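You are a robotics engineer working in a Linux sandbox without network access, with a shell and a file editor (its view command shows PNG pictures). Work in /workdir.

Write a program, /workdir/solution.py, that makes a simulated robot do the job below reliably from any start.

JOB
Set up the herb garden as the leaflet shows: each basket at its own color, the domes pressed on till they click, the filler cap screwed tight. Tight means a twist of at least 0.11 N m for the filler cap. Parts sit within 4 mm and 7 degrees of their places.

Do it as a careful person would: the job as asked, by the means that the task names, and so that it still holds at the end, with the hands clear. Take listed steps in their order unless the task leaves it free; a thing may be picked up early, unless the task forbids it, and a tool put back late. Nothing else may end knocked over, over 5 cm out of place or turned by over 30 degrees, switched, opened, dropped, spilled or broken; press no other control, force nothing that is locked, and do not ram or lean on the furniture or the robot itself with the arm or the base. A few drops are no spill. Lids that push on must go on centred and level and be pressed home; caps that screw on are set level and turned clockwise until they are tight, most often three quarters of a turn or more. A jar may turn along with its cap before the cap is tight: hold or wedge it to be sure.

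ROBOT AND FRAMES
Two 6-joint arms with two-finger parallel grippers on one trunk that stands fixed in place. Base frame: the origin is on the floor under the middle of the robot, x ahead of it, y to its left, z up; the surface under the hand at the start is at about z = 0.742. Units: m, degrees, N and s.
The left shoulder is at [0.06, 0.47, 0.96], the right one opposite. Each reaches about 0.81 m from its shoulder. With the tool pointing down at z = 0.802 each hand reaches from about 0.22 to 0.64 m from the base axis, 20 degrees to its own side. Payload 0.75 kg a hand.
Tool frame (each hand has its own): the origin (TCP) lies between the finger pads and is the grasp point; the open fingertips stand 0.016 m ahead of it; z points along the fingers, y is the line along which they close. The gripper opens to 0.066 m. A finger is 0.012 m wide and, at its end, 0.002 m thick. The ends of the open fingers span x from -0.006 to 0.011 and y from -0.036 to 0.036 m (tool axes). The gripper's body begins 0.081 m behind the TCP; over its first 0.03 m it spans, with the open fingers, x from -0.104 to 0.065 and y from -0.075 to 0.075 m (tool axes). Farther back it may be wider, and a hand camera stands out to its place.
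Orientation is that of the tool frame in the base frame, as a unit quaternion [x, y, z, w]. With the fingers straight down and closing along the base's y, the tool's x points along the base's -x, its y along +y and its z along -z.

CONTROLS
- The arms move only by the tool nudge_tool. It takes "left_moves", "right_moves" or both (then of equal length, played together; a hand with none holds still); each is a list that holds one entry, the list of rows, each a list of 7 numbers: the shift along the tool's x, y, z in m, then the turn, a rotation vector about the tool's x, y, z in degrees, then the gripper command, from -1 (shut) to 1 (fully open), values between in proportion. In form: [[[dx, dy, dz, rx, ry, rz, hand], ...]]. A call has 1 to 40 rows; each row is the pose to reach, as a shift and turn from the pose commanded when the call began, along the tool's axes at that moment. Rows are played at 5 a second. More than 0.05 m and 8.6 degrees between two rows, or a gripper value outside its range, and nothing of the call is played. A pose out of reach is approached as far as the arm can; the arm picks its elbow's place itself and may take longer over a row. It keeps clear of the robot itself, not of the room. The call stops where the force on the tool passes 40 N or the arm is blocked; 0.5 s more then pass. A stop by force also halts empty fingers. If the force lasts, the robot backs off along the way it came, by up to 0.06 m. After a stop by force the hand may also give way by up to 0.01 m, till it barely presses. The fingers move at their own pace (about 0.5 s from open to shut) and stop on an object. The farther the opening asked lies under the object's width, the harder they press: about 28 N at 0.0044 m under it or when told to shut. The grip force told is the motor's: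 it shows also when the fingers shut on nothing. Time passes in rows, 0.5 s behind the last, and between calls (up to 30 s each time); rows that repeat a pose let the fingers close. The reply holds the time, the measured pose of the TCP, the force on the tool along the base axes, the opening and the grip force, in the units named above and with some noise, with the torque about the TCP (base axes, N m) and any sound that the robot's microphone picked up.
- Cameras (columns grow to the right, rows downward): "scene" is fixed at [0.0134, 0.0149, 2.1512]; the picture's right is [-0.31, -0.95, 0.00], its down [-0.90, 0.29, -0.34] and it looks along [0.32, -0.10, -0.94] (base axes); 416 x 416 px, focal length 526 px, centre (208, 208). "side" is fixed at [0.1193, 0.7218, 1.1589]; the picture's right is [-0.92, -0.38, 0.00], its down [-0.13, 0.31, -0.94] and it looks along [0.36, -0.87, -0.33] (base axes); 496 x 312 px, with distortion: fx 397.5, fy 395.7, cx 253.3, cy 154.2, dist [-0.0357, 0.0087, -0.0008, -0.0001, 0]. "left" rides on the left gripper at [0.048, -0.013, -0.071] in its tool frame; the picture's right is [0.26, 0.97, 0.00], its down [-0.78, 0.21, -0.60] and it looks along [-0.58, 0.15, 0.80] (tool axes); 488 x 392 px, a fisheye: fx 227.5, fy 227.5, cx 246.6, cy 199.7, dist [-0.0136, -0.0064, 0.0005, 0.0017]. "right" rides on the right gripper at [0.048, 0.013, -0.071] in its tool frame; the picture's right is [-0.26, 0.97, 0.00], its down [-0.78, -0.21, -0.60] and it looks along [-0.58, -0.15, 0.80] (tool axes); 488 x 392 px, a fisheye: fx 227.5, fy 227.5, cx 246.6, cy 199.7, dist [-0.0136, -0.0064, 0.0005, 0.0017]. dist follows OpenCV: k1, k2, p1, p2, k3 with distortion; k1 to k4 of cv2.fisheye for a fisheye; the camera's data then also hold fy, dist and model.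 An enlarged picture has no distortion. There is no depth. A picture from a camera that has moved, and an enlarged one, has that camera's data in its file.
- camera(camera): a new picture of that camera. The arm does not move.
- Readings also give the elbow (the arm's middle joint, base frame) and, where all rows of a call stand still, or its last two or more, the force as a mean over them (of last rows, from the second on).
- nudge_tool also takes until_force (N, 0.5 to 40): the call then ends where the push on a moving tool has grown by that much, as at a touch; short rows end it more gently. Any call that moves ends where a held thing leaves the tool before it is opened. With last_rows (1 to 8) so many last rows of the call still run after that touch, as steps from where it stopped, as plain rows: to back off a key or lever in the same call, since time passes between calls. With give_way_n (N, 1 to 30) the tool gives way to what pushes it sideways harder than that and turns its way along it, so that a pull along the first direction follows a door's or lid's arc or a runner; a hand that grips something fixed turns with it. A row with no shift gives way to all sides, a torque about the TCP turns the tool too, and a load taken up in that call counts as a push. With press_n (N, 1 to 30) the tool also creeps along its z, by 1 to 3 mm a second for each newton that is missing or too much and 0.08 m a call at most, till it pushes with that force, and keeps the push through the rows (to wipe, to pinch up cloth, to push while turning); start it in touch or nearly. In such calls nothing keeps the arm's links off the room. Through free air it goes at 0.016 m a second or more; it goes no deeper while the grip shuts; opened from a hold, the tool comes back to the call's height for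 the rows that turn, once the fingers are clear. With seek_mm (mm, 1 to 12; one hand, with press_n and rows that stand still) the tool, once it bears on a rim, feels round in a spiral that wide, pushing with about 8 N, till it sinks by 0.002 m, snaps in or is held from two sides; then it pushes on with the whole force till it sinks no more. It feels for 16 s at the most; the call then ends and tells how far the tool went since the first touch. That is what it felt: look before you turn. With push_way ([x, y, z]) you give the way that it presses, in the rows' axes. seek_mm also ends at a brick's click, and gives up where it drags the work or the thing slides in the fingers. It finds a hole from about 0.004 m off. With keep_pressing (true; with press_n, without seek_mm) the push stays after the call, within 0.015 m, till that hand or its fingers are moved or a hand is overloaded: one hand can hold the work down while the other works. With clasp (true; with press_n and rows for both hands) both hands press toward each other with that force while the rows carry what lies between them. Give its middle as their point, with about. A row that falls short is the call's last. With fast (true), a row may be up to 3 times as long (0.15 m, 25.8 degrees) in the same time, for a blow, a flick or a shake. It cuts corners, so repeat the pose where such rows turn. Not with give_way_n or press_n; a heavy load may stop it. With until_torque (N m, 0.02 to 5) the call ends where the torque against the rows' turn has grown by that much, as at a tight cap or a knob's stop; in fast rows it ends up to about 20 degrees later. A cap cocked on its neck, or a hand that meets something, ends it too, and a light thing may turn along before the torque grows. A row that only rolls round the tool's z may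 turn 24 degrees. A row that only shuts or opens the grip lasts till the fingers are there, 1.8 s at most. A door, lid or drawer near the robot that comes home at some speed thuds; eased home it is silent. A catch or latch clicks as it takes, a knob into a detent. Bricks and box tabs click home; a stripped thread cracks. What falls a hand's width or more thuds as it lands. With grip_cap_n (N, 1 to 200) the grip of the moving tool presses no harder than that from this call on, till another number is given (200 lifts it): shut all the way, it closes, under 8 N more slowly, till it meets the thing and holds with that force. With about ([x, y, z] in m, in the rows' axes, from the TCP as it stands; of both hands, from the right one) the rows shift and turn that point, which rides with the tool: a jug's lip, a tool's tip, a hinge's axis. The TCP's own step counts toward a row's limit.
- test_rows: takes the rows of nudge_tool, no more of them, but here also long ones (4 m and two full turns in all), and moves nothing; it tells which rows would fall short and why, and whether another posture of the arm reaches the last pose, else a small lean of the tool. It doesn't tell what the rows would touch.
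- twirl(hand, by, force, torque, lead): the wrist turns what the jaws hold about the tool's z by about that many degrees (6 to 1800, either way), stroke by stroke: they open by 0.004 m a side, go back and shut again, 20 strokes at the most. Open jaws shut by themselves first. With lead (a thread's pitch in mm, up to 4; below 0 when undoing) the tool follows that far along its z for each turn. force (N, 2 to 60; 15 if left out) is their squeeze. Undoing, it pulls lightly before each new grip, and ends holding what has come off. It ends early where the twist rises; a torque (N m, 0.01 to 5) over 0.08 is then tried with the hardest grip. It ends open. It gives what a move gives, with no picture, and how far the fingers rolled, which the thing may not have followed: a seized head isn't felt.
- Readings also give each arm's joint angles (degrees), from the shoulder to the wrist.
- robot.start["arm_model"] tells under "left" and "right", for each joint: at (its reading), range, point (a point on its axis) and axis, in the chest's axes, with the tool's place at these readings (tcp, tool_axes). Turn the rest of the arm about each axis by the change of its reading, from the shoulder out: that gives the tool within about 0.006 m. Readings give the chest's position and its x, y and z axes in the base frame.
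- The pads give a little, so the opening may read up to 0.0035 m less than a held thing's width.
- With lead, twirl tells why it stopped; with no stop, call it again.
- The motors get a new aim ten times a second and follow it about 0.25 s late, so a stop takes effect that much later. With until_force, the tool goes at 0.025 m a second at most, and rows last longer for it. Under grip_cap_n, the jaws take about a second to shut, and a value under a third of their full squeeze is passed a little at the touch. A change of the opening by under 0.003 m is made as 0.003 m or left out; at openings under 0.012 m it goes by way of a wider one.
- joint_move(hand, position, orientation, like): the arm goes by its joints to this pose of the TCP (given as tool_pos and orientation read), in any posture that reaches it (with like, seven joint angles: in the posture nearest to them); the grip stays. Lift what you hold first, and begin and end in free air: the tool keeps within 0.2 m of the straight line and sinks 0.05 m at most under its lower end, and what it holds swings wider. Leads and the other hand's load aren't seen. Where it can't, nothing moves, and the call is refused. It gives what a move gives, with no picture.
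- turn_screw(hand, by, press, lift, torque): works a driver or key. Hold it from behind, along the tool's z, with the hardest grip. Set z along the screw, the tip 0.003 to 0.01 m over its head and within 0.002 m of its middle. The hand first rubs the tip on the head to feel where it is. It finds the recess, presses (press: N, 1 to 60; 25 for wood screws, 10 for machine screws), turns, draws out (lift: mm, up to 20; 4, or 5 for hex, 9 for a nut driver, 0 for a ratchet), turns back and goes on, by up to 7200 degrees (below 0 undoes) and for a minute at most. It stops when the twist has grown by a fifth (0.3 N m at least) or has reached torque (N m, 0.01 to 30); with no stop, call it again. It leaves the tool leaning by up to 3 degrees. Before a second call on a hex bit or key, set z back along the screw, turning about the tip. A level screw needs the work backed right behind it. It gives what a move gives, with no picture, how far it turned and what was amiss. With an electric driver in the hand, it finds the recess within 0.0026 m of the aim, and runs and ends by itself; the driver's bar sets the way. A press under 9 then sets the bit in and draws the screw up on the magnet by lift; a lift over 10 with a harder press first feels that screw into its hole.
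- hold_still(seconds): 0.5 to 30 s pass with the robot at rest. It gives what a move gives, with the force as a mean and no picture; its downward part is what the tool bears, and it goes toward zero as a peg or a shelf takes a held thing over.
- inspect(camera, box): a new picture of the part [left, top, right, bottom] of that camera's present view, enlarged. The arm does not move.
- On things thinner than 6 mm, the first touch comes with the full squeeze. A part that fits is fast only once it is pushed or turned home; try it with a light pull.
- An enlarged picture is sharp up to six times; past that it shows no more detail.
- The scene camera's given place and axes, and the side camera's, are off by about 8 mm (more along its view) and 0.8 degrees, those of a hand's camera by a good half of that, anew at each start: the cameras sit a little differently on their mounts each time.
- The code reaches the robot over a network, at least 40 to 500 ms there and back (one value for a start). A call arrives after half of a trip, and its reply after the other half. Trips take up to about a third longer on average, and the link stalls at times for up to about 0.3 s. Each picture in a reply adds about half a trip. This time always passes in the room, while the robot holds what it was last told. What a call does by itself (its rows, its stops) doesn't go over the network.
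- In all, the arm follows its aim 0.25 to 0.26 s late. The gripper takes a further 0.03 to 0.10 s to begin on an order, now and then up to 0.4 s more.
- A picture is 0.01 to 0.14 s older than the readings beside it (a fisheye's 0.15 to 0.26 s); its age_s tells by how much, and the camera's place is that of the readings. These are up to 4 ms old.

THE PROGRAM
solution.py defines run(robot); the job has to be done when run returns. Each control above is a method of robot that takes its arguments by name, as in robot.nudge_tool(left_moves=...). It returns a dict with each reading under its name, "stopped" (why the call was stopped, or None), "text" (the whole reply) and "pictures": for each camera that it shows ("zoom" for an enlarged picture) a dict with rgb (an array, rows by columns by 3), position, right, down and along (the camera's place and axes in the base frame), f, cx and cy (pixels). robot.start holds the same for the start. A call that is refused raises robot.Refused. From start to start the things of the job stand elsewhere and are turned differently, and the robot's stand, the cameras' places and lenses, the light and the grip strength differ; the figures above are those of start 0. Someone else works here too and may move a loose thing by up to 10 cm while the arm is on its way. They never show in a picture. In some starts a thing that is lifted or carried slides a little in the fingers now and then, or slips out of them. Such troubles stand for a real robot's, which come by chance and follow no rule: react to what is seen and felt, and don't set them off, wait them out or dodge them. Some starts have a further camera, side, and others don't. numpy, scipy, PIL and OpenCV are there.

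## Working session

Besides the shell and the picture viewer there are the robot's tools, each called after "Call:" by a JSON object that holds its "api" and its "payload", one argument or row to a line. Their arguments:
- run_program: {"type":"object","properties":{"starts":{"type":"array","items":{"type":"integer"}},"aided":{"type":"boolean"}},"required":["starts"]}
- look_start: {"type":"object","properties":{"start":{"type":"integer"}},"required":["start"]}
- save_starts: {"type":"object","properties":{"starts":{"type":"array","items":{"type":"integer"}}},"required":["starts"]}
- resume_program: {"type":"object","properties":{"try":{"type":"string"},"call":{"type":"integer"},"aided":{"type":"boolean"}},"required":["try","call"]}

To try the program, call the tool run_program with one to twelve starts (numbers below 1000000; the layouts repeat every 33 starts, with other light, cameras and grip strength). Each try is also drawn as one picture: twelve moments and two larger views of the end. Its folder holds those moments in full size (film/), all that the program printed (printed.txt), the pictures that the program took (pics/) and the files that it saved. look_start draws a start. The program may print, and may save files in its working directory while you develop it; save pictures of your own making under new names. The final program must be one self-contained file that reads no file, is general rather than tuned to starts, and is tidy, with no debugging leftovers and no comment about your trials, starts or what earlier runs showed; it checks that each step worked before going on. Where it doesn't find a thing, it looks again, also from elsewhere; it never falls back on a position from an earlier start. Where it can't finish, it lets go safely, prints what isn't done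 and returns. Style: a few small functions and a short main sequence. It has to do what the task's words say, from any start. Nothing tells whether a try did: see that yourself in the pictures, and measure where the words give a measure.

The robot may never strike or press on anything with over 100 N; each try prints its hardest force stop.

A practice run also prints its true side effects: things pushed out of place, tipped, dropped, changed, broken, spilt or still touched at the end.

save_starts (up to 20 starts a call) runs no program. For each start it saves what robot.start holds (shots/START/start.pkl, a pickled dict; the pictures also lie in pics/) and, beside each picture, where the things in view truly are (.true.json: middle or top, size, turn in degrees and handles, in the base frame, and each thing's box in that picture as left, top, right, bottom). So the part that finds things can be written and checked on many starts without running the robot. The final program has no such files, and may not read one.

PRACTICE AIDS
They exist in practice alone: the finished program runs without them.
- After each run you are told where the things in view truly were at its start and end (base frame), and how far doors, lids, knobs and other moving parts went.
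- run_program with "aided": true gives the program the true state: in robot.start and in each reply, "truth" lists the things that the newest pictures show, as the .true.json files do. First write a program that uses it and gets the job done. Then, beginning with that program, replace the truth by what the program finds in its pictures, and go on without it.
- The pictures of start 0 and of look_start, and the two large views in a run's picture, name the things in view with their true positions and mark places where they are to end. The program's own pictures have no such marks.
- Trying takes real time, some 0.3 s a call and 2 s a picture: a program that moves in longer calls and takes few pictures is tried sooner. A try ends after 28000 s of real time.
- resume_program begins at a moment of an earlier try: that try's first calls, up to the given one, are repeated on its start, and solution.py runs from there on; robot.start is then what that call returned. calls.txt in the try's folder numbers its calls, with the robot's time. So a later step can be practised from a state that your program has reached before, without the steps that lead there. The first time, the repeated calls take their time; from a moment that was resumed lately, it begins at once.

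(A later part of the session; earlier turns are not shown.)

```bash
cd /workdir && cat src/d_fit.py src/j_bench.py src/y_main.py
```

```text
# ---------------------------------------------------------------- fitting outlines

def twist(T):
    return np.r_[T[:3, 3], rotvec(T)]


def moved(T, step):
    """The pose T after a small shift and turn along its own axes."""
    return T @ pose(step[:3], step[3:])


def carry(T):
    """Takes a small shift and turn in T's axes into those of the frame that T is given in."""
    A = np.zeros((6, 6))
    A[:3, :3] = A[3:, 3:] = T[:3, :3]
    A[:3, 3:] = np.cross(T[:3, 3], T[:3, :3].T).T
    return A


def spread(mm, degrees):
    """Covariance of a pose from its standard deviations."""
    return np.diag(np.r_[np.broadcast_to(mm, 3) * MM, np.broadcast_to(degrees, 3) * DEG] ** 2)


def slopes(view, points, normals, T):
    """How far each edge point moves along its normal, in pixels, for each small change of T."""
    local = apply(T, points)
    shifts = view.project(local[:, None] + 1e-5 * T[:3, :3].T) - view.project(local)[:, None]
    linear = (shifts * normals[:, None]).sum(2) / 1e-5
    return np.hstack([linear, np.cross(points, linear)])


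def search(view, edges, T, cov):
    """The pose within the spread cov around T at which most edge points lie on a colour step."""
    edges = edges[::len(edges) // 150 + 1]
    pixels, normals = view.outline(edges, T)
    root = np.linalg.cholesky(cov + 1e-14 * np.eye(6))
    J = slopes(view, edges[:, :3], normals, T) @ root
    reach = int(np.clip(3.5 * np.linalg.norm(J, axis=1).max() + 3, 4, 70))
    offsets, strengths = view.steps(pixels, normals, edges[:, 9], reach)
    marks = np.sqrt(np.clip((strengths - 0.5) / 4, 0, 1)).astype(np.float32)
    _, sizes, axes = np.linalg.svd(J / np.sqrt(len(J)), full_matrices=False)
    rows, rng = np.arange(len(edges)), np.random.default_rng(0)
    best, width, count = np.zeros((1, 6)), np.inf, 3000
    for blur in np.maximum(sizes[0] / np.array([5, 8, 14, 25, 50]), 0.7):
        soft = np.minimum(cv2.GaussianBlur(marks, (0, 1), 2 * blur) * 5 * blur, 1)
        soft = soft - 0.5 * np.minimum(cv2.GaussianBlur(marks, (0, 1), 8 * blur) * 5 * blur, 1)
        noise = rng.standard_normal((count, len(sizes))) * np.minimum(width / (sizes + 1e-9), 1.2 if count > 1500 else 0.4)
        tries = np.vstack([best, best[rng.integers(len(best), size=count)] + noise @ axes])
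        columns = np.clip((2 * tries @ J.T + marks.shape[1] / 2).astype(int), 0, marks.shape[1] - 1)
        scores = soft[rows, columns].mean(1) - 0.004 * (tries ** 2).sum(1)
        best, width, count = tries[np.argsort(-scores)[:30]], blur, 1000
    return moved(T, root @ best[0])


def stretches(pixels, normals):
    """How much of the outline each edge point stands for; edges that fall together count once."""
    gaps = pixels - pixels[:, None]
    in_line = (np.abs((gaps * normals[:, None]).sum(2)) < 1.5) & (np.abs(normals @ normals.T) > 0.9)
    return 1 / (in_line * np.exp(-(gaps ** 2).sum(2) / 128)).sum(1)


class Fit:
    """Pose T of a part in a camera, found from a guess with the spread cov.

    share is the part of its outline that was found, and merit ranks fits of one part in one picture. info is the
    inverse covariance that the picture alone gives, pull the step from T to the picture's own best pose, times info.
    """

    def __init__(self, view, frame, edges_at, guess, cov):
        self.view, self.frame, self.T = view, frame, guess
        self.share, self.merit, self.count, self.middle = 0.0, -np.inf, 0, np.zeros(3)
        edges = edges_at(guess)
        if len(edges) < 8:
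            return
        T, prior = search(view, edges, guess, cov), np.linalg.inv(cov + 1e-14 * np.eye(6))
        for reach in (3, 2, 1.2):
            edges = edges_at(T)
            if len(edges) < 8:
                return
            pixels, normals = view.outline(edges, T)
            J = slopes(view, edges[:, :3], normals, T)
            grain = np.hypot(0.45, 0.2 * MM * np.linalg.norm(J[:, :3], axis=1))
            offsets, strengths = view.steps(pixels, normals, edges[:, 9], 3 * reach * grain.max())
            rows, step = np.arange(len(edges)), np.zeros(6)
            for _ in range(3):
                gaps = (offsets - (J @ step)[:, None]) / grain[:, None]
                pick = (np.minimum(strengths, 7) * np.exp(-0.25 * (gaps / reach) ** 2)).argmax(1)
                gap, clear = gaps[rows, pick], np.clip(strengths[rows, pick] - 0.5, 0, 1)
                weights = clear / (1 + (gap / reach) ** 2) ** 2 / grain ** 2 * min(0.5, 40 / len(edges))
                info, pull = J.T @ (J * weights[:, None]), J.T @ (weights * offsets[rows, pick])
                step = np.linalg.solve(info + prior, pull + prior @ twist(inv(T) @ guess))
            T = moved(T, step)
        self.T, self.info, self.pull, self.count = T, info, pull - info @ step, len(edges)
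        self.pixels, self.middle, self.found = pixels, edges[:, :3].mean(0), clear * (np.abs(gap) < 2)
        lengths = stretches(pixels, normals) * np.where(np.abs(edges[:, 9]) > 1, self.found + 0.01, 1)
        hits = np.sqrt(np.clip((strengths[rows, pick] - 0.5) / 4, 1e-6, 1)) * np.exp(-(gap / 1.7) ** 2)
        self.share, self.merit = self.found @ lengths / lengths.sum(), np.log(hits @ lengths / np.sqrt(lengths.sum()) + 1e-9)


def wide_fit(view, frame, edges_at, cov, tries):
    """The best fit from several starts within a spread that is too wide for one; a far one has less merit."""
    def worth(fit):
        off = twist(inv(guess) @ fit.T)
        return fit.merit - 0.05 * np.sqrt(off @ np.linalg.solve(cov, off))
    guess = inv(view.T) @ frame.T
    edges = edges_at(guess)
    fits = [Fit(view, frame, lambda T: edges[::len(edges) // 300 + 1], moved(guess, step * (k > 0)), 5 * cov / tries)
            for k, step in enumerate(np.random.default_rng(0).multivariate_normal(np.zeros(6), cov * tries / 40, tries))]
    fit = Fit(view, frame, edges_at, max(fits, key=worth).T, cov / 16)
    fit.merit = worth(fit)
    return fit


# ---------------------------------------------------------------- the work place

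BASKETS = ('blue', 'green', 'orange', 'purple', 'yellow')


class Bench:
    """The arms, the cameras and all that is known of the things on the table."""

    def __init__(self, robot):
        self.link, self.belief = link, belief = Link(robot), Belief()
        self.table = Frame(belief, None, pose(0.742 * Z), spread((0, 0, 8), (0.1, 0.1, 0)))
        self.scene = Camera(link, 'scene', belief, None, View(robot.start['pictures']['scene'], None).given,
                            spread((6, 6, 12), 0.6))
        self.arms = [Arm(link, name, belief) for name in ('left', 'right')]
        self.parts, self.top, self.clutter = [], np.zeros(CELLS, np.uint8), np.zeros(CELLS, bool)
        self.leaflet, self.tank = self.add('leaflet', LEAFLET, 'white'), self.add('tank', TANK, 'white')
        self.deck, self.lamp = self.add('deck', DECK, 'dark'), self.add('lamp', LAMP, 'white')
        self.post = self.add('post', POST, 'grey')
        self.baskets = {colour: self.add(colour + ' basket', BASKET, colour) for colour in BASKETS}
        self.cap, self.pump = self.add('filler cap', CAP, 'blue'), self.add('pump', PUMP, 'dark')
        self.sponges = [self.add('sponge', SPONGE, 'brown') for _ in HOLES]
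        self.domes = [self.add('dome', DOME, 'clear') for _ in HOLES]
        for arm in self.arms:
            view, fingers = View(robot.start['pictures'][arm.name], arm.camera), finger_shape(round(arm.width / MM))
            self.accept(Fit(view, arm.tool, lambda T: fingers.edges, inv(arm.mount), self.doubt(view, arm.tool)))

    def add(self, name, kind, colour):
        self.parts.append(Part(self.belief, name, kind, colour))
        return self.parts[-1]

    def other(self, arm):
        return self.arms[1 - self.arms.index(arm)]

    def known(self, *but):
        return [part for part in self.parts if part.located and part not in but]

    def squash(self, part):
        """How a soft part is pressed flat by the fingers that hold it."""
        for arm in self.arms:
            if arm.load is part and part.kind.soft:
                across, share = part.local[1, :3], np.clip(1 - (arm.width + 0.7 * MM) / arm.hold.width, 0, 0.25)
                return pose(turn=np.eye(3) - share * np.outer(across, across))
        return pose()

    def edges(self, view, part, T):
        """The edge points of a part that can be seen when T is its pose in the camera."""
        shape, T = part.kind.shape, T @ self.squash(part)
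        eye = np.linalg.inv(T)[:3, 3]
        edges = shape.seen_from(eye)
        edges = edges[view.shows(view.project(apply(T, edges[:, :3])))]
        screens = [(other.kind.shape, inv(other.T) @ view.T @ T, -0.3 * MM) for other in self.known(part)]
        screens += [(shape, pose(), -0.15 * MM), (view.camera.fingers, view.camera.local @ view.aim @ T, 0.8 * MM)]
        screens += [(gripper_shape(round(arm.width / MM)), inv(arm.tool.T) @ view.T @ T, MM)
                    for arm in self.arms if arm.camera is not view.camera]
        for screen, U, margin in screens:
            edges = edges[~screen.hides(apply(U, edges[:, :3]), apply(U, eye), margin)]
        return turned(self.squash(part), edges)

    def doubt(self, view, frame):
        """Covariance of a frame's pose in the camera."""
        H = frame.slope_in(view.camera)
        return H @ self.belief.cov @ H.T + spread(0.3, 0.2)

    def fit(self, view, part):
        return Fit(view, part, lambda T: self.edges(view, part, T), inv(view.T) @ part.T, self.doubt(view, part))

    def accept(self, fit, least=0.55):
        if fit.share > least:
            step = twist(inv(fit.frame.T) @ fit.view.T @ fit.T)
            trust = np.linalg.inv(np.eye(6) + fit.info @ slack(fit.T, fit.middle))
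            self.belief.update(fit.frame.slope_in(fit.view.camera), trust @ fit.info, trust @ (fit.pull + fit.info @ step))
        return fit.share > least

    def observe(self, view, part):
        """Follows a part in a picture. Where its outline fits poorly, it may have slid or been knocked."""
        fit, sure = self.fit(view, part), 0.6 if part.colour == 'clear' and part.parent is self.table else 0.71
        if fit.count > 25 and fit.share < 0.96:
            other = wide_fit(view, part, lambda T: self.edges(view, part, T), self.doubt(view, part) + part.jolt(), 10)
            if other.count > 25 and other.share > sure and other.merit > fit.merit + 0.03:
                part.loosen(part.jolt())
                fit = other
        jump = np.linalg.norm(apply(view.T @ fit.T, fit.middle) - apply(part.T, fit.middle))
        return self.accept(fit, min(0.55 + 0.05 * jump / MM, sure)) and fit.count >= 20

    def orient(self, view, parts):
        """Finds a group of parts all at once, where the group's pose in the camera is far from sure."""
        def edges_at(T):
            return np.vstack([turned(U, self.edges(view, part, T @ U)) for part, U in layout])
        layout, cov = [(part, inv(parts[0].T) @ part.T) for part in parts], self.belief.cov.copy()
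        found = self.accept(wide_fit(view, parts[0], edges_at, self.doubt(view, parts[0]), 40), 0.6)
        self.belief.cov += 0.03 * (cov - self.belief.cov)
        return found

    def find(self, views, parts):
        """Looks for these parts all over the table, as far as the pictures of one camera show it."""
        def trial(score, T):
            part.attach(self.table, (4, 4, 0.1), (0.1, 0.1, 5), self.table.T @ T)
            fit = self.fit(max(views, key=lambda view: view.margin(apply(part.T, part.kind.shape.corners()))), part)
            return (fit.share > 0.5) * (score + fit.share - part.surprise()), score, T, fit
        chart, fits = TableMap(views, self.table, self.known()), []
        for part in parts:
            trials = [trial(*candidate) for candidate in chart.candidates(part, self.known(), self.clutter)[:6]]
            worth, score, T, fit = max(trials, key=itemgetter(0), default=(0,) * 4)
            if trials and fit.share < 0.85 and not part.kind.round:
                trials += [trial(score - 0.15, pose(T[:3, 3]) @ U @ pose(turn=T[:3, :3])) for U in turns(18)]
                worth, score, T, fit = max(trials, key=itemgetter(0))
            part.put(None, pose(), spread(0, 0))
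            if worth > 0.9:
                part.attach(self.table, (100, 100, 0.1), (0.1, 0.1, 20), self.table.T @ T)
                fits.append(fit)
        for fit in fits:
            self.accept(fit, 0)

    def overview(self):
        """Enlarged pictures of the whole table from the scene camera."""
        whole = self.scene.shoot()
        ground = whole.pixels([(x, y, 0.74) for x in np.linspace(0.25, 0.7, 5) for y in np.linspace(-0.6, 0.45, 10)])
        middles = np.unique(np.clip(np.round(4 * ground / whole.size), 1, 3), axis=0) * whole.size / 4
        return [self.scene.zoom(middle, whole.size[0] / 4) for middle in middles]

    def map_table(self, views):
        """Notes where things show that are not of the kit, and the rest of the table's top."""
        chart = TableMap(views, self.table, self.known())
        self.clutter = chart.seen & ~chart.bare & ~ndimage.binary_dilation(chart.shadows(self.known()), iterations=5)
        self.top = chart.top * ~ndimage.binary_opening(self.clutter, np.ones((9, 9)))

    def room(self, points, things):
        """How far points are from the table, the robot's base plate and these shapes at their poses."""
        gaps = np.minimum(points[..., 2] - self.table.T[2, 3], BASE_PLATE.distance(points) - 0.005)
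        low, high = points.reshape(-1, 3).min(0) - 0.03, points.reshape(-1, 3).max(0) + 0.03
        for shape, T in things:
            corners = apply(T, shape.corners())
            if (corners.max(0) > low).all() and (corners.min(0) < high).all():
                gaps = np.minimum(gaps, shape.distance(apply(inv(T), points)))
        return gaps

    def things(self, *but):
        return [(part.kind.shape, part.T) for part in self.known(*but) if part.parent not in but]

    def hand_room(self, tools, width, things):
        """Room around the gripper at these poses; more is asked for the farther from the fingertips."""
        dots = gripper_dots(width)
        return (self.room(spread_out(tools, dots), things) - 0.04 * (TIP[2] - dots[:, 2])).min(-1)


def slack(T, middle):
    """What a single picture cannot tell of a part whose pose in the camera is T, about the middle of what it shows."""
    sight = apply(T, middle)
    far, A = np.linalg.norm(sight), carry(pose(middle, T[:3, :3].T @ rot(cross(Z, unit(sight)))))
    return A @ spread((0.1 + 0.4 * far, 0.1 + 0.4 * far, 2 * far + 6 * far ** 2), (1.2 * far, 1.2 * far, 0.2 * far)) @ A.T


def turned(T, edges):
    return np.column_stack([apply(T, edges[:, :3]), edges[:, 3:6] @ T[:3, :3].T, edges[:, 6:9] @ T[:3, :3].T, edges[:, 9]])


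def spread_out(poses, points):
    return points @ poses[..., :3, :3].swapaxes(-1, -2) + poses[..., None, :3, 3]


# ---------------------------------------------------------------- the job

def left_to_right(parts):
    return sorted(parts, key=lambda part: -part.T[1, 3])


def steps(bench):
    """Each part with its seat, in the leaflet's order."""
    yield bench.pump, Seat(bench.tank, (*CRADLE, FLOOR))
    on_tank = bench.deck, Seat(bench.tank, (0, 0, RIM - LIP))
    yield on_tank
    yield bench.cap, Seat(bench.deck, (*NECK, NECK_TOP - 3), fasten=screw)
    yield on_tank  # the screwing may have shifted it
    for colour, hole in zip(label_colours(bench), HOLES):
        yield bench.baskets[colour], Seat(bench.deck, (*hole, DECK_TOP - FLANGE))
    baskets = left_to_right(bench.baskets.values())
    for sponge, basket in zip(left_to_right(bench.sponges), baskets):
        yield sponge, Seat(basket, (0, 0, 3), above=9)
    for dome, basket in zip(left_to_right(bench.domes), baskets):
        yield dome, Seat(basket, (0, 0, 39), above=2, fasten=press)
    yield bench.post, Seat(bench.tank, (*SOCKET, SOCKET_FLOOR + 80))
    yield bench.lamp, Seat(bench.post, (0, -LAMP_SOCKET[1], 80 - LAMP.depth / MM))


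def install(bench, part, seat):
    if not seat.holds(part):
        move(bench, part, seat)
    if seat.holds(part) and seat.fasten:
        seat.fasten(bench, part, seat)
        return True
    return seat.holds(part)


def attempt(work, bench, part, *seat):
    """Repeats a piece of work till it is done. After a trouble it frees the hands and finds the part again."""
    bench.link.clicks, troubled = 0, False
    for _ in range(9):
        try:
            if troubled:
                free_hands(bench)
                find_again(bench, part, *seat)
                troubled = False
            if work(bench, part, *seat):
                return
        except Trouble as trouble:
            print(f'{part.name}: {trouble}')
            troubled = True
    raise Trouble(f'the {part.name} could not be fitted')


def withdraw(bench):
    for _ in range(3):
        try:
            free_hands(bench)
            return call_up(bench, None)
        except Trouble as trouble:
            print(f'withdrawing: {trouble}')


def run(robot):
    bench = Bench(robot)
    done = {bench.leaflet, bench.tank}
    try:
        look_around(bench)
        for part in bench.known(*done, bench.pump, bench.deck):
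            if hemmed_in(bench, part):
                attempt(fetch, bench, part)
        for part, seat in steps(bench):
            done.discard(part)
            attempt(install, bench, part, seat)
            done.add(part)
    except Trouble as trouble:
        print(f'Stopped, as {trouble}. Not done:', ', '.join(part.name for part in bench.parts if part not in done))
    withdraw(bench)
```

```bash
cd /workdir && cat src/e_parts.py src/i_arm.py
```

```text
# ---------------------------------------------------------------- the kit (mm; z up from each part's foot)

RIM, FLOOR, CRADLE, SOCKET, SOCKET_FLOOR = 67, 6, (-70, 24), (0, 67.5), 30
LIP, DECK_TOP, NECK, NECK_TOP = 6.5, 10.7, (100, 33), 19.7
HOLES = [(57 * k, -12) for k in range(-2, 3)]
FLANGE, LAMP_SOCKET = 36, (0, 46)


def tank_shape():
    s = Shape(box(-150, 150, -55, -51, 0, 65.4), box(-150, 150, 51, 55, 0, 65.4), box(-150, -146, -55, 55, 0, 65.4),
              box(146, 150, -55, 55, 0, 65.4), box(-150, 150, -55, 55, 0, FLOOR), box(-15.5, 15.5, 55, 80, 0, 65.7))
    s.frame(-150, 150, -55, 55, 65.4, (30, 14), gap=6)
    s.frame(-146.2, 146.2, -51.2, 51.2, 65.4, (10, 4), 1, gap=6)
    s.frame(-150, 150, -55, 55, 0.2, (20, 8), gap=6)
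    s.frame(-11.4, 11.4, 59.2, 75.9, 65.7, (7, 6), 1, gap=1)
    s.line((-15, 80, 65.7), (15, 80, 65.7), 6, Y)
    x, y = CRADLE
    for e in (-1, 1):
        s.line((e * 15.5, 57, 65.7), (e * 15.5, 80, 65.7), 5, e * X)
        s.line((e * 15.5, 80, 5), (e * 15.5, 80, 65), 5, e * X)
        s.line((x + e * 24, y - 17, 13.8), (x + e * 24, y + 17, 13.8), 4, e * X)
        for f in (-1, 1):
            s.line((x + e * 14, y + f * 19, 13.8), (x + e * 22, y + f * 19, 13.8), 2, f * Y)
    return s


def deck_shape():
    s = Shape(box(-150, 150, -55, 55, LIP, DECK_TOP), cone(12, DECK_TOP, 12, NECK_TOP, *NECK),
              box(-145, 145, -50, 50, 0, LIP))
    s.frame(-150, 150, -55, 55, DECK_TOP, (30, 12), 1, gap=2)
    s.frame(-150, 150, -55, 55, LIP, (30, 12), 1, gap=2)
    for x, y in HOLES:
        s.circle(15.5, DECK_TOP, 16, x, y)
        s.frame(x - 22.1, x + 22.1, -52, -36.7, DECK_TOP + 0.2, (6, 3), -1, gap=1)
    s.circle(12, NECK_TOP, 12, *NECK)
    s.circle(9, NECK_TOP, 12, *NECK, step=1)
    s.block(-29.8, 29.8, 22, 34, 7, 30.8, 2.5, (4, 1, 1))
    return s


def basket_shape():
    s = Shape(cone(12.4, 0, 14.7, FLANGE), cone(21, FLANGE, 21, 39), cone(15.5, 39, 15.5, 50))
    for r, z, count in ((15.5, 50, 24), (13.4, 50, 24), (21, FLANGE, 32), (21, 39, 32), (12.4, 0.2, 24)):
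        s.circle(r, z, count)
    s.side((0, 0, 0), 12.4, (0, 0, FLANGE), 14.7, 8)
    s.side((0, 0, 39), 15.5, (0, 0, 50), 15.5, 3)
    return s


def sponge_shape():
    s = Shape(cone(9.1, 0, 11.9, 34), cone(11.9, 34, 11.8, 56))
    s.circle(11.8, 56, 24)
    s.circle(9.1, 0.1, 24)
    s.circle(3, 56.1, 6, step=1)
    s.side((0, 0, 0), 9.1, (0, 0, 34), 11.9, 10)
    s.side((0, 0, 34), 11.9, (0, 0, 56), 11.8, 7)
    return s


def dome_shape():
    s = Shape(cone(19.1, 0, 18.95, 21), cone(18.95, 21, 15.8, 28.3), cone(15.8, 28.3, 8.4, 31.5))
    s.circle(19.1, 0.1, 48)
    s.side((0, 0, 0), 19.1, (0, 0, 21), 18.95, 8)
    s.shoulder(8.3, 21.3, 10.5, 40)
    s.circle(16, 28.8, 40, step=-2)
    return s


def pump_shape():
    s = Shape(cone(5, 34, 5, 46))
    s.block(-19.9, 19.9, -14.9, 14.9, 0, 33.8, 2.5, (10, 8, 8))
    s.circle(5, 46, 14)
    s.circle(3.2, 46, 10, step=1)
    return s


def cap_shape():
    s = Shape(cone(16.5, 0, 16.2, 15.3), cone(16.2, 15.3, 4, 17))
    s.circle(16.5, 0.2, 40)
    s.circle(16.2, 15.3, 32)
    s.side((0, 0, 0), 16.5, (0, 0, 14), 16.5, 5)
    return s


def post_shape():
    s = Shape()
    s.block(-10.9, 10.9, -7.9, 7.9, -79.9, 79.9, 0.5, (8, 6, 24))
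    return s


def lamp_shape():
    s = Shape()
    s.block(-109.9, 109.9, -58.4, -8.2, 0.3, 18, 4, (30, 10, 2))
    s.block(-15.3, 15.3, -9, 36, 0.2, 17.9, 0.6, (0, 10, 0))
    s.block(-15.3, 15.3, 33.8, 58.4, 0, 30.6, 0.3, (8, 6, 6))
    for x in np.linspace(50, 90, 7):
        for e in (-1, 1):
            s.frame(e * x - 1, e * x + 1, -47.3, -19.3, 18.2, (1, 2), 1)
    return s


def leaflet_shape():
    s = Shape(Solid([(x, y, z) for x in (-210, 210) for y, z in ((0, 0), (0, 4), (150.5, 265), (150.5, 0))]))
    s.line((-210, 0, 3), (210, 0, 3), 30, -Y)
    s.line((-210, 150.5, 265), (210, 150.5, 265), 30, Y)
    for e in (-1, 1):
        s.line((e * 210, 0, 4), (e * 210, 150.5, 265), 20, e * X)
    return s


TIP, OPEN, SPARE = np.array([4.2, 0, 15]) * MM, 66 * MM, 10 * MM


@cache
def finger_shape(width):
    """Both fingers in the tool's frame, at an opening in mm."""
    s = Shape()
    for e in (-1, 1):
        def at(x, y, z):
            return np.array([x, e * (y + width / 2), z])
        tip = [at(x, y, 16.3) for x in (-0.6, 8.9) for y in (0, 1.7)]
        root = [at(x, y, z) for x, z in ((19.3, -38), (-26, -53), (19, -53)) for y in (6.3, 26.7)]
        bulge = [at(x, y, z) for x, z in ((19, -38), (27.5, -48), (27, -55), (-26, -53), (20, -82), (-20, -82))
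                 for y in (7, 27)]
        s.solids += [Solid(tip + root), Solid(bulge)]
        s.line(at(8, 0, 16.5), at(0.3, -0.2, 16.1), 8, Z, 1)
        s.line(at(-0.6, -0.2, 16), at(-25.1, 6.6, -51), 24, -X, 1)
        s.line(at(8.7, 1.66, 16.54), at(16.6, 20.5, -24.1), 20, e * Y, 1)
        s.line(at(11, 1.17, 5.7), at(19.3, 5.9, -37.6), 6, X)
        s.line(at(2.3, 1.9, -2), at(-16.8, 7.1, -55), 8, X)
    return s


@cache
def gripper_shape(width):
    """Fingers, rail, camera, side block and wrist."""
    return Shape(*finger_shape(width).solids, box(-25, 25, -75, 75, -105, -81), box(38, 65, -25, 25, -90, -67),
                 box(-104, -50, -24, 24, -150, -97), box(-34, 34, -40, 40, -220, -105))


def gripper_dots(width):
    return gripper_shape(round(min(width, OPEN) / MM)).dots


def turns(count):
    return [pose(turn=Z * 2 * np.pi * k / count) for k in range(count)]


@dataclass(eq=False)
class Grip:
    """A way to hold a part: the tool's pose in the part's frame."""
    T: np.ndarray
    width: float
    cost: float


def grips(point, width, headings=(0,), tilts=range(-40, 51, 10), cost=0):
    """Grips with the fingertips at a point, in mm. Tilted fingers reach a little past it."""
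    return [Grip(pose(np.array(point) * MM, Z * heading * DEG) @ pose(4 * MM * np.sin(tilt * DEG) * X, Y * (180 - tilt) * DEG)
                 @ pose(-TIP), width * MM, cost) for heading in headings for tilt in tilts]


class Kind:
    """What is known of a sort of part: alike are the turns that leave it the same; its weight and the squeeze
    that it bears are in N. Its feet are the points that go into its seat, by depth and with so much play, in mm.
    On its way in, its leading edge dips by lean degrees, along x and y; a part that goes over its seat dips the other
    edge. rests are the turns in degrees with which it can lie on the table, the usual one first. Soft parts give in a grip."""

    def __init__(self, shape, alike, ways=(), weight=0, squeeze=28, soft=False, depth=0, play=1, feet=(0 * X,),
                 lean=(0, 0), rests=(0 * X,)):
        self.shape, self.alike, self.round = shape, np.array(alike), len(alike) > 4
        self.weight, self.squeeze, self.soft, self.lean = weight, squeeze, soft, np.r_[lean, 0] * DEG
        self.depth, self.play, self.feet = depth * MM, play * MM, np.array(feet) * MM
        self.grips = [grip for grip in ways if shape.distance(apply(grip.T, gripper_dots(grip.width + SPARE))).min() > MM]
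        self.rests = [self.lying(turn * DEG) for turn in rests]
        self.middle = (shape.corners().max(0) + shape.corners().min(0)) / 2

    def lying(self, turn):
        """The part's pose on the table after this turn."""
        return pose(-Z * apply(pose(turn=turn), self.shape.corners())[:, 2].min(), turn)


ROUND, FAR = turns(24), range(20, 61, 5)
LEAFLET, TANK = Kind(leaflet_shape(), turns(1)), Kind(tank_shape(), turns(1))
PUMP = Kind(pump_shape(), turns(2), grips((0, 0, 24), 40, (90,)) + grips((0, 0, 24), 30)
            + grips((0, 0, 38), 10, range(0, 180, 30), (0, 10, 20), 3)
            + grips((0, 0, 41), 10, range(0, 180, 30), FAR, 4), weight=0.6, depth=8,
            feet=((-20, 0, 0), (20, 0, 0)), rests=(0 * X, 90 * X, 90 * Y))
DECK = Kind(deck_shape(), turns(1), grips((0, 28, 19), 12, (0, 180)), weight=2.2, depth=LIP, play=0.9,
            feet=((-145, 0, 0), (145, 0, 0), (0, -50, 0), (0, 50, 0)), lean=(0.7, 2.5))
CAP = Kind(cap_shape(), ROUND, grips((0, 0, 8), 33), squeeze=18, depth=3, rests=(0 * X, 90 * X))
BASKET = Kind(basket_shape(), ROUND, grips((0, 0, 45), 31) + grips((0, 0, 46), 31, tilts=FAR, cost=2),
              squeeze=15, depth=FLANGE, play=2, rests=(0 * X, 76.6 * X))
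SPONGE = Kind(sponge_shape(), ROUND, grips((0, 0, 47), 23.6) + grips((-2, 0, 51), 23.6, tilts=FAR, cost=3),
              squeeze=6, soft=True, depth=47, play=2.5, rests=(0 * X, 86 * X))
DOME = Kind(dome_shape(), ROUND, grips((0, 0, 14), 38) + grips((-1, 0, 17), 38, tilts=FAR, cost=3),
            squeeze=8, soft=True, depth=11, play=1.2, lean=(-10, -10), rests=(0 * X, 90 * X))
POST = Kind(post_shape(), [T @ U for T in turns(2) for U in (pose(), pose(turn=X * np.pi))],
            grips((0, 0, 20), 22, (90,), range(-130, -29, 10)) + grips((0, 0, 20), 16, (0,), range(-130, -29, 10), 1),
            weight=0.6, depth=36, play=0.7, feet=((-11, 0, -80), (11, 0, -80)), lean=(7, 9), rests=(90 * X, 90 * Y))
LAMP = Kind(lamp_shape(), turns(1), grips((0, 5, 8), 30.6, (90, -90)) + grips((0, 16, 8), 30.6, (90, -90), cost=1)
            + grips((0, 3, 12), 30.6, (90,), FAR, 3) + grips((0, 7, 14), 30.6, (90,), FAR, 4)
            + grips((30, -33.3, 8), 50, (0, 180), cost=3) + grips((-30, -33.3, 8), 50, (0, 180), cost=3),
            weight=1.5, depth=26, play=0.7, feet=((-11, 46, 0), (11, 46, 0)), lean=(-6, -8))


# ---------------------------------------------------------------- moving an arm

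PLAY, SPAN = spread(0.35, 0.1), 0.588
STIFFNESS = np.array([150, 265, 227, 80, 80, 30])
# A joint rests behind its command by so many degrees: in any case, for each N m of weight,
# for the way that it last turned, and for that way and each N m. The spreads of these follow.
LAG = np.radians([(0, 0, 0.17, 0), (-0.16, -0.12, 0.2, 0.085), (0, -0.09, 0.42, 0), (0, -0.5, 0.15, 0),
                  (0, -0.24, 0.2, 0), (0, 0, 0.2, 0)])
LAG_SPREAD = np.radians([(0.03, 0, 0.06, 0), (0.1, 0.02, 0.1, 0.02), (0.1, 0.02, 0.12, 0), (0.05, 0.1, 0.06, 0),
                         (0.05, 0.1, 0.06, 0), (0.05, 0, 0.06, 0)])


class Arm:
    def __init__(self, link, name, belief):
        self.link, self.name, self.side = link, name, 1 if name == 'left' else -1
        self.foot = pose((0.06, 0.47 * self.side, 0.96))
        self.home = pose((0.21, 0.58 * self.side, 1.08), Z * 0.6 * self.side) @ pose(turn=Y * np.pi)
        self.shoulder = Frame(belief, None, self.foot, spread(1, (0.1, 0.1, 0)))
        self.joints = Joints(belief, self.shoulder)
        self.tool = Frame(belief, self.joints, pose(), PLAY)
        self.command, self.opening, self.squeeze, self.load, self.hold, self.gaze = None, OPEN, 200, None, None, None
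        self.read(link.start)
        self.mount = inv(self.foot @ chain(self.joints.read)[6]) @ View(link.start['pictures'][name], None).given
        self.camera = Camera(link, name, belief, self.tool, self.mount, spread((3, 3.5, 7), 0.25))
        self.lag, self.lag_cov = LAG.T.flatten(), np.diag(LAG_SPREAD.T.flatten() ** 2)

    def read(self, reply):
        turn = Rotation.from_quat(reply[self.name + '_orientation']).as_matrix()
        self.note(pose(reply[self.name + '_tool_pos'], turn))
        self.width, self.angles = reply[self.name + '_grip_width'], reply[self.name + '_joint angles']
        self.push, self.torque = reply[self.name + '_wrist_force'][2], -turn[:, 2] @ reply[self.name + '_torque']

    def note(self, T):
        """Takes in the tool's pose as the motors tell it."""
        q = joints_for(inv(self.foot) @ T)
        keep = np.exp(-np.linalg.norm(q - self.joints.read) ** 2 / 0.5)
        self.tool.put(self.joints, moved(pose(), keep * twist(self.tool.local)), PLAY, keep)
        self.joints.read = q
        self.joints.shift(0)

    @property
    def holding(self):
        return self.load is not None and self.width > 6 * MM

    def holds(self):
        """The grip as it is now, which is preferred, and as it was meant."""
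        return [Grip(inv(self.load.local), self.hold.width, -10), self.hold]

    def shoot(self):
        view = self.camera.shoot()
        self.note(view.given @ inv(self.mount))
        self.camera.fingers = finger_shape(round(self.width / MM))
        return view

    def aim(self, T):
        """The joint readings at which the tool truly is at the pose T."""
        return joints_for(inv(self.shoulder.T @ self.joints.origin) @ T @ inv(self.tool.local)) - self.joints.zero

    def reached(self, q):
        return self.shoulder.T @ self.joints.origin @ chain(q + self.joints.zero)[6] @ self.tool.local

    def lifted(self, T, height, span):
        """The pose T lifted, and drawn in till the wrist is within the span from the shoulder."""
        wrist = apply(raised(T, height), -HAND * Z) - self.shoulder.T[:3, 3] - self.joints.origin[:3, 3]
        excess = np.hypot(*wrist[:2]) - np.sqrt(max(span ** 2 - wrist[2] ** 2, 0.01))
        return pose(np.r_[-unit(wrist[:2]) * max(excess, 0), height]) @ T

    def ascent(self, T, height, span=SPAN):
        """Joint readings along the way up from the pose T, as far as the arm can go."""
        poses = [self.lifted(T, h, max(SPAN, 0.603 - h / 3)) for h in np.linspace(0, height, int(height / 0.015) + 2)]
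        path = self.aim(np.array(poses + [self.lifted(T, height, span)] * (span < SPAN)))
        if not within_limits(path[0]):
            raise Trouble('it is out of reach')
        return path[np.logical_and.accumulate(within_limits(path))]

    def above(self, T, height):
        return self.reached(self.ascent(T, height)[-1])

    def reset(self):
        """Makes the commanded pose known, which all rows are reckoned from."""
        T = self.foot @ chain(self.ascent(self.tool.T, 0.015)[-1])[6]
        self.read(self.link.call('joint_move', hand=self.name, position=T[:3, 3].tolist(), like=list(self.angles),
                                 orientation=Rotation.from_matrix(T[:3, :3]).as_quat().tolist()))
        self.command = joints_for(inv(self.foot) @ T)

    def play(self, commands):
        """Sends joint commands as rows."""
        self.gaze = None
        for first in range(0, len(commands), 40):
            start, batch = inv(chain(self.command)[6]), commands[first:first + 40]
            rows = [[*twist(start @ chain(q)[6]) / (1, 1, 1, DEG, DEG, DEG), 2 * self.opening / OPEN - 1] for q in batch]
            reply = self.link.call('nudge_tool', grip_cap_n=self.squeeze, **{self.name + '_moves': [np.array(rows).tolist()]})
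            self.read(reply)
            self.command = self.joints.read if reply['stopped'] else batch[-1]
            if reply['stopped']:
                raise Trouble(reply['stopped'])

    def follow(self, path, pace, push=None):
        """Moves along joint readings, leading each joint by its lag. A move that may touch something
        is given a push: the force in N with which it bears down."""
        if not within_limits(path).all():
            raise Trouble('it is out of reach')
        commands, last = [self.command], self.joints.read
        lift = (self.load.kind.weight if self.load else 0) - (push or 0)
        for q in path:
            frames, way = chain(q), np.tanh((q - last) * len(path) / (0.05 * DEG))
            load = weight(frames)
            terms = np.hstack([np.diag(term) for term in (np.ones(6), load, way, way * np.abs(load))])
            lead = terms @ self.lag + lift * jacobian(frames)[2] / STIFFNESS
            commands += [last + lead, q + lead]
            last = q
        self.play(timed(np.array(commands), pace))
        if push is None:
            self.learn(terms, np.abs(way) > 0.7, last - self.joints.read, np.linalg.norm(last - commands[0]))

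    def learn(self, terms, driven, miss, stride):
        """Improves the lags from where a move through free air has ended."""
        back = np.linalg.pinv(jacobian(chain(self.joints.read)), 0.01)
        scatter = back @ spread((0.6, 0.6, 1), 0.12) @ back.T + (0.06 * DEG) ** 2 * np.eye(6)
        self.lag_cov[:6, :6] += min(0.05 + stride, 0.6) * scatter
        H = terms[driven]
        gain = self.lag_cov @ H.T @ np.linalg.inv(H @ self.lag_cov @ H.T + scatter[driven][:, driven])
        self.lag += gain @ np.clip(miss[driven], -DEG, DEG)
        self.lag_cov -= gain @ H @ self.lag_cov

    def line(self, *goals, push=None):
        poses = [self.tool.T]
        for T in goals:
            step = twist(inv(poses[-1]) @ T)
            count = int(max(np.linalg.norm(step[:3]) / 0.012, np.linalg.norm(step[3:]) / 0.1)) + 1
            poses += [moved(poses[-1], step * (k + 1) / count) for k in range(count)]
        self.follow(self.aim(np.array(poses[1:])), 0.5 / min(len(goals), 2), push)

    def rise(self, height):
        path = self.ascent(self.tool.T, height)
        self.follow(path[len(path) > 1:], 0.5, push=0)

    def grip(self, opening, squeeze=200):
        self.opening, self.squeeze = min(opening, OPEN), squeeze
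        self.play([self.command] * 3)


def timed(path, pace):
    """Rows along a path of joint commands that start and end gently and keep to the limits of a row."""
    poses = [chain(q)[6] for q in path]
    steps = np.array([twist(inv(a) @ b) for a, b in zip(poses, poses[1:])])
    lengths = np.max([np.linalg.norm(steps[:, :3], axis=1) / 0.042, np.linalg.norm(steps[:, 3:], axis=1) / (8 * DEG),
                      np.abs(np.diff(path, axis=0)).max(1) / (12 * DEG)], 0)
    count = int(lengths.sum() / pace) + 3
    speeds = np.minimum(np.minimum(np.arange(count) + 1, count - np.arange(count)) / 3, 1)
    marks = np.r_[np.cumsum(speeds) / speeds.sum(), 1] * lengths.sum()
    return np.column_stack([np.interp(marks, np.r_[0, np.cumsum(lengths)], joint) for joint in path.T])
```

```bash
cd /workdir && cat src/dev.py src/g_belief.py; cat seg.sh sum.sh
```

```text
import pickle as _pickle, time as _time
np.set_printoptions(precision=2, suppress=True, linewidth=220)
_LOG = open('dev.txt', 'w', buffering=1); _NOW = {'t': 0, 'n': 0, 'p': 0}
def log(*a): print('%4d %4.0f p%d' % (_NOW['n'], _NOW['t'], _NOW['p']), *a, file=_LOG)
class Recorder:
    """dev only: logs every call and reply"""
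    def __init__(self, robot):
        self._r = robot; self.start = robot.start; self.Refused = robot.Refused
        self._f = open('log.pkl', 'wb')
        _pickle.dump(('start', {}, robot.start), self._f)
    def __getattr__(self, name):
        def call(**kw):
            r = getattr(self._r, name)(**kw)
            _NOW['n'] += 1; _NOW['t'] = r.get('t', _NOW['t']); _NOW['p'] += bool(r.get('pictures')); _NOW['r'] = r
            if r.get('truth'): _NOW['truth'] = r['truth']
            _pickle.dump((name, kw, r), self._f); self._f.flush()
            if not r.get('pictures'):
                for l in r['text'].split('\n'):
                    if l and not l.startswith(('t:', 'left_', 'right_', 'chest', 'left joints', 'right joints')): log('   TEXT', l)
            return r
        return call
_U6 = np.array([MM] * 3 + [DEG] * 3); _FITS = open('fits.pkl', 'wb')
def _wrap(owner, name, after):
    f = owner[name] if isinstance(owner, dict) else getattr(owner, name)
    def g(*a, **k):
        r = f(*a, **k); after(r, *a, **k); return r
    owner.__setitem__(name, g) if isinstance(owner, dict) else setattr(owner, name, g)
_accept = Bench.accept
def _acc(bench, r, *a):
    name = getattr(r.frame, 'name', '-')
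    if r.count:
        log('   fit', r.view.camera.name, name, '%.2f' % r.share, r.count, 'm %.2f' % r.merit, (twist(inv(r.frame.T) @ r.view.T @ r.T) / _U6).round(1))
        _pickle.dump((r.view.number, name, r.share, r.pixels, r.found), _FITS); _FITS.flush()
    return _accept(bench, r, *a)
Bench.accept = _acc
_wrap(View, '__init__', lambda r, v, *a: setattr(v, 'number', _NOW['p']))
_wrap(Arm, 'line', lambda r, arm, *T, **k: log('   line', arm.name, 'miss', (arm.tool.T - T[-1])[:3, 3] / MM, rotvec(arm.tool.T @ inv(T[-1])) / DEG, 'F', _NOW['r'][arm.name + '_wrist_force'], 'w %.1f' % (arm.width / MM), k.get('push')))
_wrap(globals(), 'travel', lambda r, b, arm, T: log('   travel', arm.name, T[:3, 3], 'miss', (arm.tool.T - T)[:3, 3] / MM, 'q', (arm.joints.read / DEG).round()))
_wrap(globals(), 'plan', lambda r, b, part, goal: log('PLAN', part.name, part.T[:2, 3], r[0].name, 'tilt %.0f' % (np.arctan2(-(part.T @ r[2])[2, 0], -(part.T @ r[2])[2, 2]) / DEG), 'width', r[1].width, 'stop', None if r[3] is None else r[3][:2, 3]))
_wrap(globals(), 'bring', lambda r, b, arm, seat: _NOW.update(seat=seat))
_wrap(globals(), 'lower', lambda r, b, arm, P, *a: log(' LOWER %.0f' % ((apply(P[-1], arm.load.kind.feet) - apply(_NOW['seat'].T, arm.load.kind.feet))[:, 2].mean() / MM), 'beside %.1f above %.1f' % (r[0] / MM, misfit(arm.load, _NOW['seat'].T)[1] / MM), (twist(inv(_NOW['seat'].T) @ arm.load.T) / _U6).round(1), a))
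_wrap(globals(), 'install', lambda r, b, part, seat: r and log('PLACED', part.name, (twist(inv(seat.T) @ part.T) / _U6).round(1)))
_wrap(Trouble, '__init__', lambda r, t, *a: log('TROUBLE', *a))
_wrap(Arm, 'follow', lambda r, arm, *a, **k: k.get('push') == 4 and log('   twist %.2f F' % arm.torque, _NOW['r'][arm.name + '_wrist_force'], 'z %.1f w %.1f' % (arm.tool.T[2, 3] / MM, arm.width / MM)))
_wrap(globals(), 'stroke', lambda r, arm, cap, *a: log(' STROKE', np.int32(r), (twist(cap.local) / _U6).round(1)))
_wrap(globals(), 'label_colours', lambda r, b: log('LABELS', r))
_wrap(globals(), 'find_again', lambda r, b, part, *a: log('FOUND', part.name, getattr(part.parent, 'name', 'table'), part.middle, part.T[2, :3]))
_wrap(Arm, 'grip', lambda r, arm, *a: log('   grip', a, 'w %.1f' % (arm.width / MM), _NOW['r'][arm.name + '_grasp_force']))
def _state(r, b, *a):
    for arm in b.arms: log('ARM', arm.name, arm.joints.zero / DEG, np.sqrt(np.diag(b.belief.cov)[arm.joints.slot]) / DEG, twist(inv(arm.foot) @ arm.shoulder.T) / _U6)
    log('table', twist(b.table.T) / _U6, 'missing', [p.name for p in b.parts if not p.parent])
    _pickle.dump([(p.name, p.T if p.parent else None) for p in b.parts], open('found.pkl', 'wb'))
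_wrap(globals(), 'look_around', _state)
_OBS = open('obs.pkl', 'wb'); _ob = Bench.observe
def _observe(b, view, part):
    d = dict(p=view.number, part=b.parts.index(part), name=part.name, cam=view.camera.name, held=any(a.load is part for a in b.arms), doubt=b.doubt(view, part), jolt=part.jolt(), guess=inv(view.T) @ part.T,
             width=([round(a.width / MM) for a in b.arms if a.camera is view.camera] + [66])[0], local=view.camera.local.copy())
    ok = _ob(b, view, part); d.update(ok=ok, poses=[np.float32(inv(view.T) @ p.T) if p.located else None for p in b.parts], camT=view.T); _pickle.dump(d, _OBS); _OBS.flush(); return ok
Bench.observe = _observe
import copy as _copy
_STATES = open('states.pkl', 'wb')
def _save(b):
    F = b.belief.frames; plain = lambda o: {k: _copy.deepcopy(v) for k, v in vars(o).items() if isinstance(v, (np.ndarray, float, int))}
    _pickle.dump((_NOW['n'], dict(frames=[(F.index(f.parent) if f.parent else None, plain(f)) for f in F], cov=b.belief.cov,
                 arms=[plain(a) for a in b.arms], top=np.packbits(b.top), clutter=np.packbits(b.clutter))), _STATES); _STATES.flush()
def _load(robot, folder, call):
    start = robot.start; robot.start = _pickle.load(open(folder + '/log.pkl', 'rb'))[2]
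    b = Bench(robot); F = b.belief.frames; f = open(folder + '/states.pkl', 'rb'); n = -1
    while n != call: n, s = _pickle.load(f)
    for fr, (p, d) in zip(F, s['frames']): vars(fr).update(d); fr.parent = None if p is None else F[p]
    for a, d in zip(b.arms, s['arms']): vars(a).update({k: v for k, v in d.items() if k == 'command' or np.shape(v) == np.shape(getattr(a, k, None))})
    b.belief.cov = s['cov']; b.top = np.unpackbits(s['top']).reshape(b.top.shape)
    b.clutter = np.unpackbits(s.get('clutter', 0 * s['top'])).reshape(b.top.shape) > 0
    return b
_attempt0 = attempt
def attempt(work, bench, *a):
    _save(bench); log('STEP', a[0].name); return _attempt0(work, bench, *a)
_run = run
def run(robot):
    t = _time.process_time()
    try: _run(Recorder(robot))
    finally: log('END cpu %.0f' % (_time.process_time() - t))


# ---------------------------------------------------------------- where things are

class Belief:
    """Kalman filter over the poses of the parts, the cameras' mounts and the arms' errors."""

    def __init__(self):
        self.frames, self.cov = [], np.zeros((0, 0))

    def enter(self, frame):
        self.frames.append(frame)
        self.cov = np.pad(self.cov, (0, 6))
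        return slice(len(self.cov) - 6, len(self.cov))

    def update(self, H, info, pull):
        gain = self.cov @ H.T @ np.linalg.inv(np.eye(len(H)) + info @ H @ self.cov @ H.T)
        self.cov -= gain @ info @ H @ self.cov
        self.cov = (self.cov + self.cov.T) / 2
        step = gain @ pull
        for frame in self.frames:
            frame.shift(step[frame.slot])


class Frame:
    """An uncertain pose within a parent frame."""

    def __init__(self, belief, parent, local, cov):
        self.belief, self.slot = belief, belief.enter(self)
        self.put(parent, local, cov)

    def put(self, parent, local, cov, keep=0.0):
        """Sets the pose anew, keeping only a share of what was known of it."""
        self.parent, self.local = parent, local
        self.belief.cov[self.slot] *= keep
        self.belief.cov[:, self.slot] *= keep
        self.loosen((1 - keep ** 2) * cov)

    def loosen(self, cov):
        self.belief.cov[self.slot, self.slot] += cov

    def shift(self, step):
        self.local = moved(self.local, step)

    @property
    def T(self):
        return self.parent.T @ self.local if self.parent else self.local

    def motion(self):
        return carry(self.T)

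    def slope(self):
        """How the frame moves in the base frame with each unknown of the filter."""
        H = self.parent.slope() if self.parent else np.zeros((6, len(self.belief.cov)))
        H[:, self.slot] = self.motion()
        return H

    def slope_in(self, other):
        """The same as seen from another frame, along this frame's own axes."""
        return carry(inv(self.T)) @ (self.slope() - other.slope())


class Joints(Frame):
    """The tool's pose from the shoulder. Its unknowns are the joints' zero errors, which leave the TCP
    in place at the home posture."""

    HOME = joints_for(pose((0.13, 0, -0.17), Y * np.pi))

    def __init__(self, belief, shoulder):
        super().__init__(belief, shoulder, pose(), np.diag(np.radians([0.9, 0.4, 0.4, 2.4, 2.4, 3.2]) ** 2))
        self.read, self.zero = self.HOME, np.zeros(6)
        self.shift(0)

    def shift(self, step):
        self.zero = self.zero + step
        self.origin = pose((chain(self.HOME) - chain(self.HOME + self.zero))[6, :3, 3])
        self.local = self.origin @ chain(self.read + self.zero)[6]

    def motion(self):
        J = jacobian(chain(self.read + self.zero))
        J[:3] -= jacobian(chain(self.HOME + self.zero))[:3]
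        return carry(pose(self.T[:3, 3])) @ J


def level(T, mm, degrees):
    """A spread given along the base's axes, in the axes of the pose T."""
    A = carry(pose(turn=T[:3, :3].T))
    return A @ spread(mm, degrees) @ A.T


class Part(Frame):
    """A thing of the kit. It has no parent while it is not known where it is. tried lists the grips used on it,
    missed the poses at which it was sought in vain."""

    def __init__(self, belief, name, kind, colour):
        self.name, self.kind, self.colour = name, kind, colour
        self.tried, self.missed, self.lost_at = [], [], None
        super().__init__(belief, None, pose(), spread(0, 0))

    @property
    def located(self):
        return self.parent.located if isinstance(self.parent, Part) else self.parent is not None

    @property
    def middle(self):
        return apply(self.T, self.kind.middle)

    def loosen(self, cov):
        free = np.r_[np.ones(5), not self.kind.round]
        super().loosen(cov * free * free[:, None])

    def attach(self, parent, mm, degrees, T=None):
        T = self.T if T is None else T
        self.put(parent, inv(parent.T) @ T, level(T, mm, degrees))

    def lose(self):
        self.lost_at = self.middle if self.located else self.lost_at
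        self.put(None, pose(), spread(0, 0))

    def surprise(self):
        """How much speaks against a lost part being found at its present pose."""
        if self.lost_at is None:
            return 0
        again = sum(np.linalg.norm((T - self.T)[:3, 3]) < 0.015 and T[2, :3] @ self.T[2, :3] > 0.9 for T in self.missed)
        toppled = self.T[2, :3] @ self.kind.rests[0][2, :3] < 0.9
        return min(0.1 + np.linalg.norm(self.middle - self.lost_at), 0.4) + 0.1 * toppled + 0.2 * min(again, 2)

    def jolt(self):
        """How the part may move unnoticed: by sliding on the table, in the fingers or in its seat."""
        if not self.parent.parent:
            return level(self.T, (5, 5, 0.2), (0.2, 0.2, 4))
        if isinstance(self.parent, Part):
            return spread((1.5, 1.5, 3), 3)
        A = carry(inv(self.local) @ pose(TIP))
        return A @ spread((3, 0.5, 4), (4, 12, 4)) @ A.T + level(self.T, (0, 0, 3.5), 0)

    def slide(self, mm, degrees):
        """Allows for the part having slid on what it stands on."""
        self.loosen(level(self.T, (mm, mm, 0), (0, 0, degrees)))


class Trouble(Exception):
    """A step did not go as planned."""


class Link:
    """Calls the robot's controls and counts the clicks that it hears."""

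    def __init__(self, robot):
        self.robot, self.start, self.clicks = robot, robot.start, 0

    def call(self, control, **arguments):
        try:
            reply = getattr(self.robot, control)(**arguments)
        except self.robot.Refused as refusal:
            raise Trouble(refusal) from refusal
        self.clicks += any(sound in reply['text'] for sound in ('click', 'snap'))
        return reply


class Camera(Frame):
    def __init__(self, link, name, belief, parent, local, cov):
        super().__init__(belief, parent, local, cov)
        self.link, self.name, self.fingers = link, name, Shape()

    def shoot(self):
        self.whole = View(self.link.call('camera', camera=self.name)['pictures'][self.name], self)
        return self.whole

    def zoom(self, middle, half):
        """An enlarged picture of a square of the last whole one."""
        size = self.whole.size
        half = np.clip(half, size[0] / 12, size.min() / 2)
        middle = np.clip(middle, half, size - half)
        reply = self.link.call('inspect', camera=self.name, box=np.r_[middle - half, middle + half].astype(int).tolist())
        return View(reply['pictures']['zoom'], self, self.whole)
#!/bin/sh
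# seg.sh run start from to [grep pattern]
awk -v a=$3 -v b=$4 '$1>=a && $1<=b' runs/$(printf %03d ${1#0})_*start$2/dev.txt | grep -E "${5:-.}" | sed 's/  */ /g; s/ () {}//; s/\[ /[/g; s/ \]/]/g' | cut -d' ' -f2,4- | cut -c1-125
#!/bin/sh
# sum.sh run : troubles and pictures per part
for d in runs/$(printf %03d $1)_*; do echo "== ${d##*start}"; grep -E "PLACED|TROUBLE|FOUND|TEXT|END" $d/dev.txt | grep -vE "heard: snap" | awk '/PLACED/{p=substr($3,2); printf "%s:%d ", substr($5,1,3), p-q; q=p; next} {$2=""; printf "{%s} ", substr($0,1,75)} END{print ""}'; done
```

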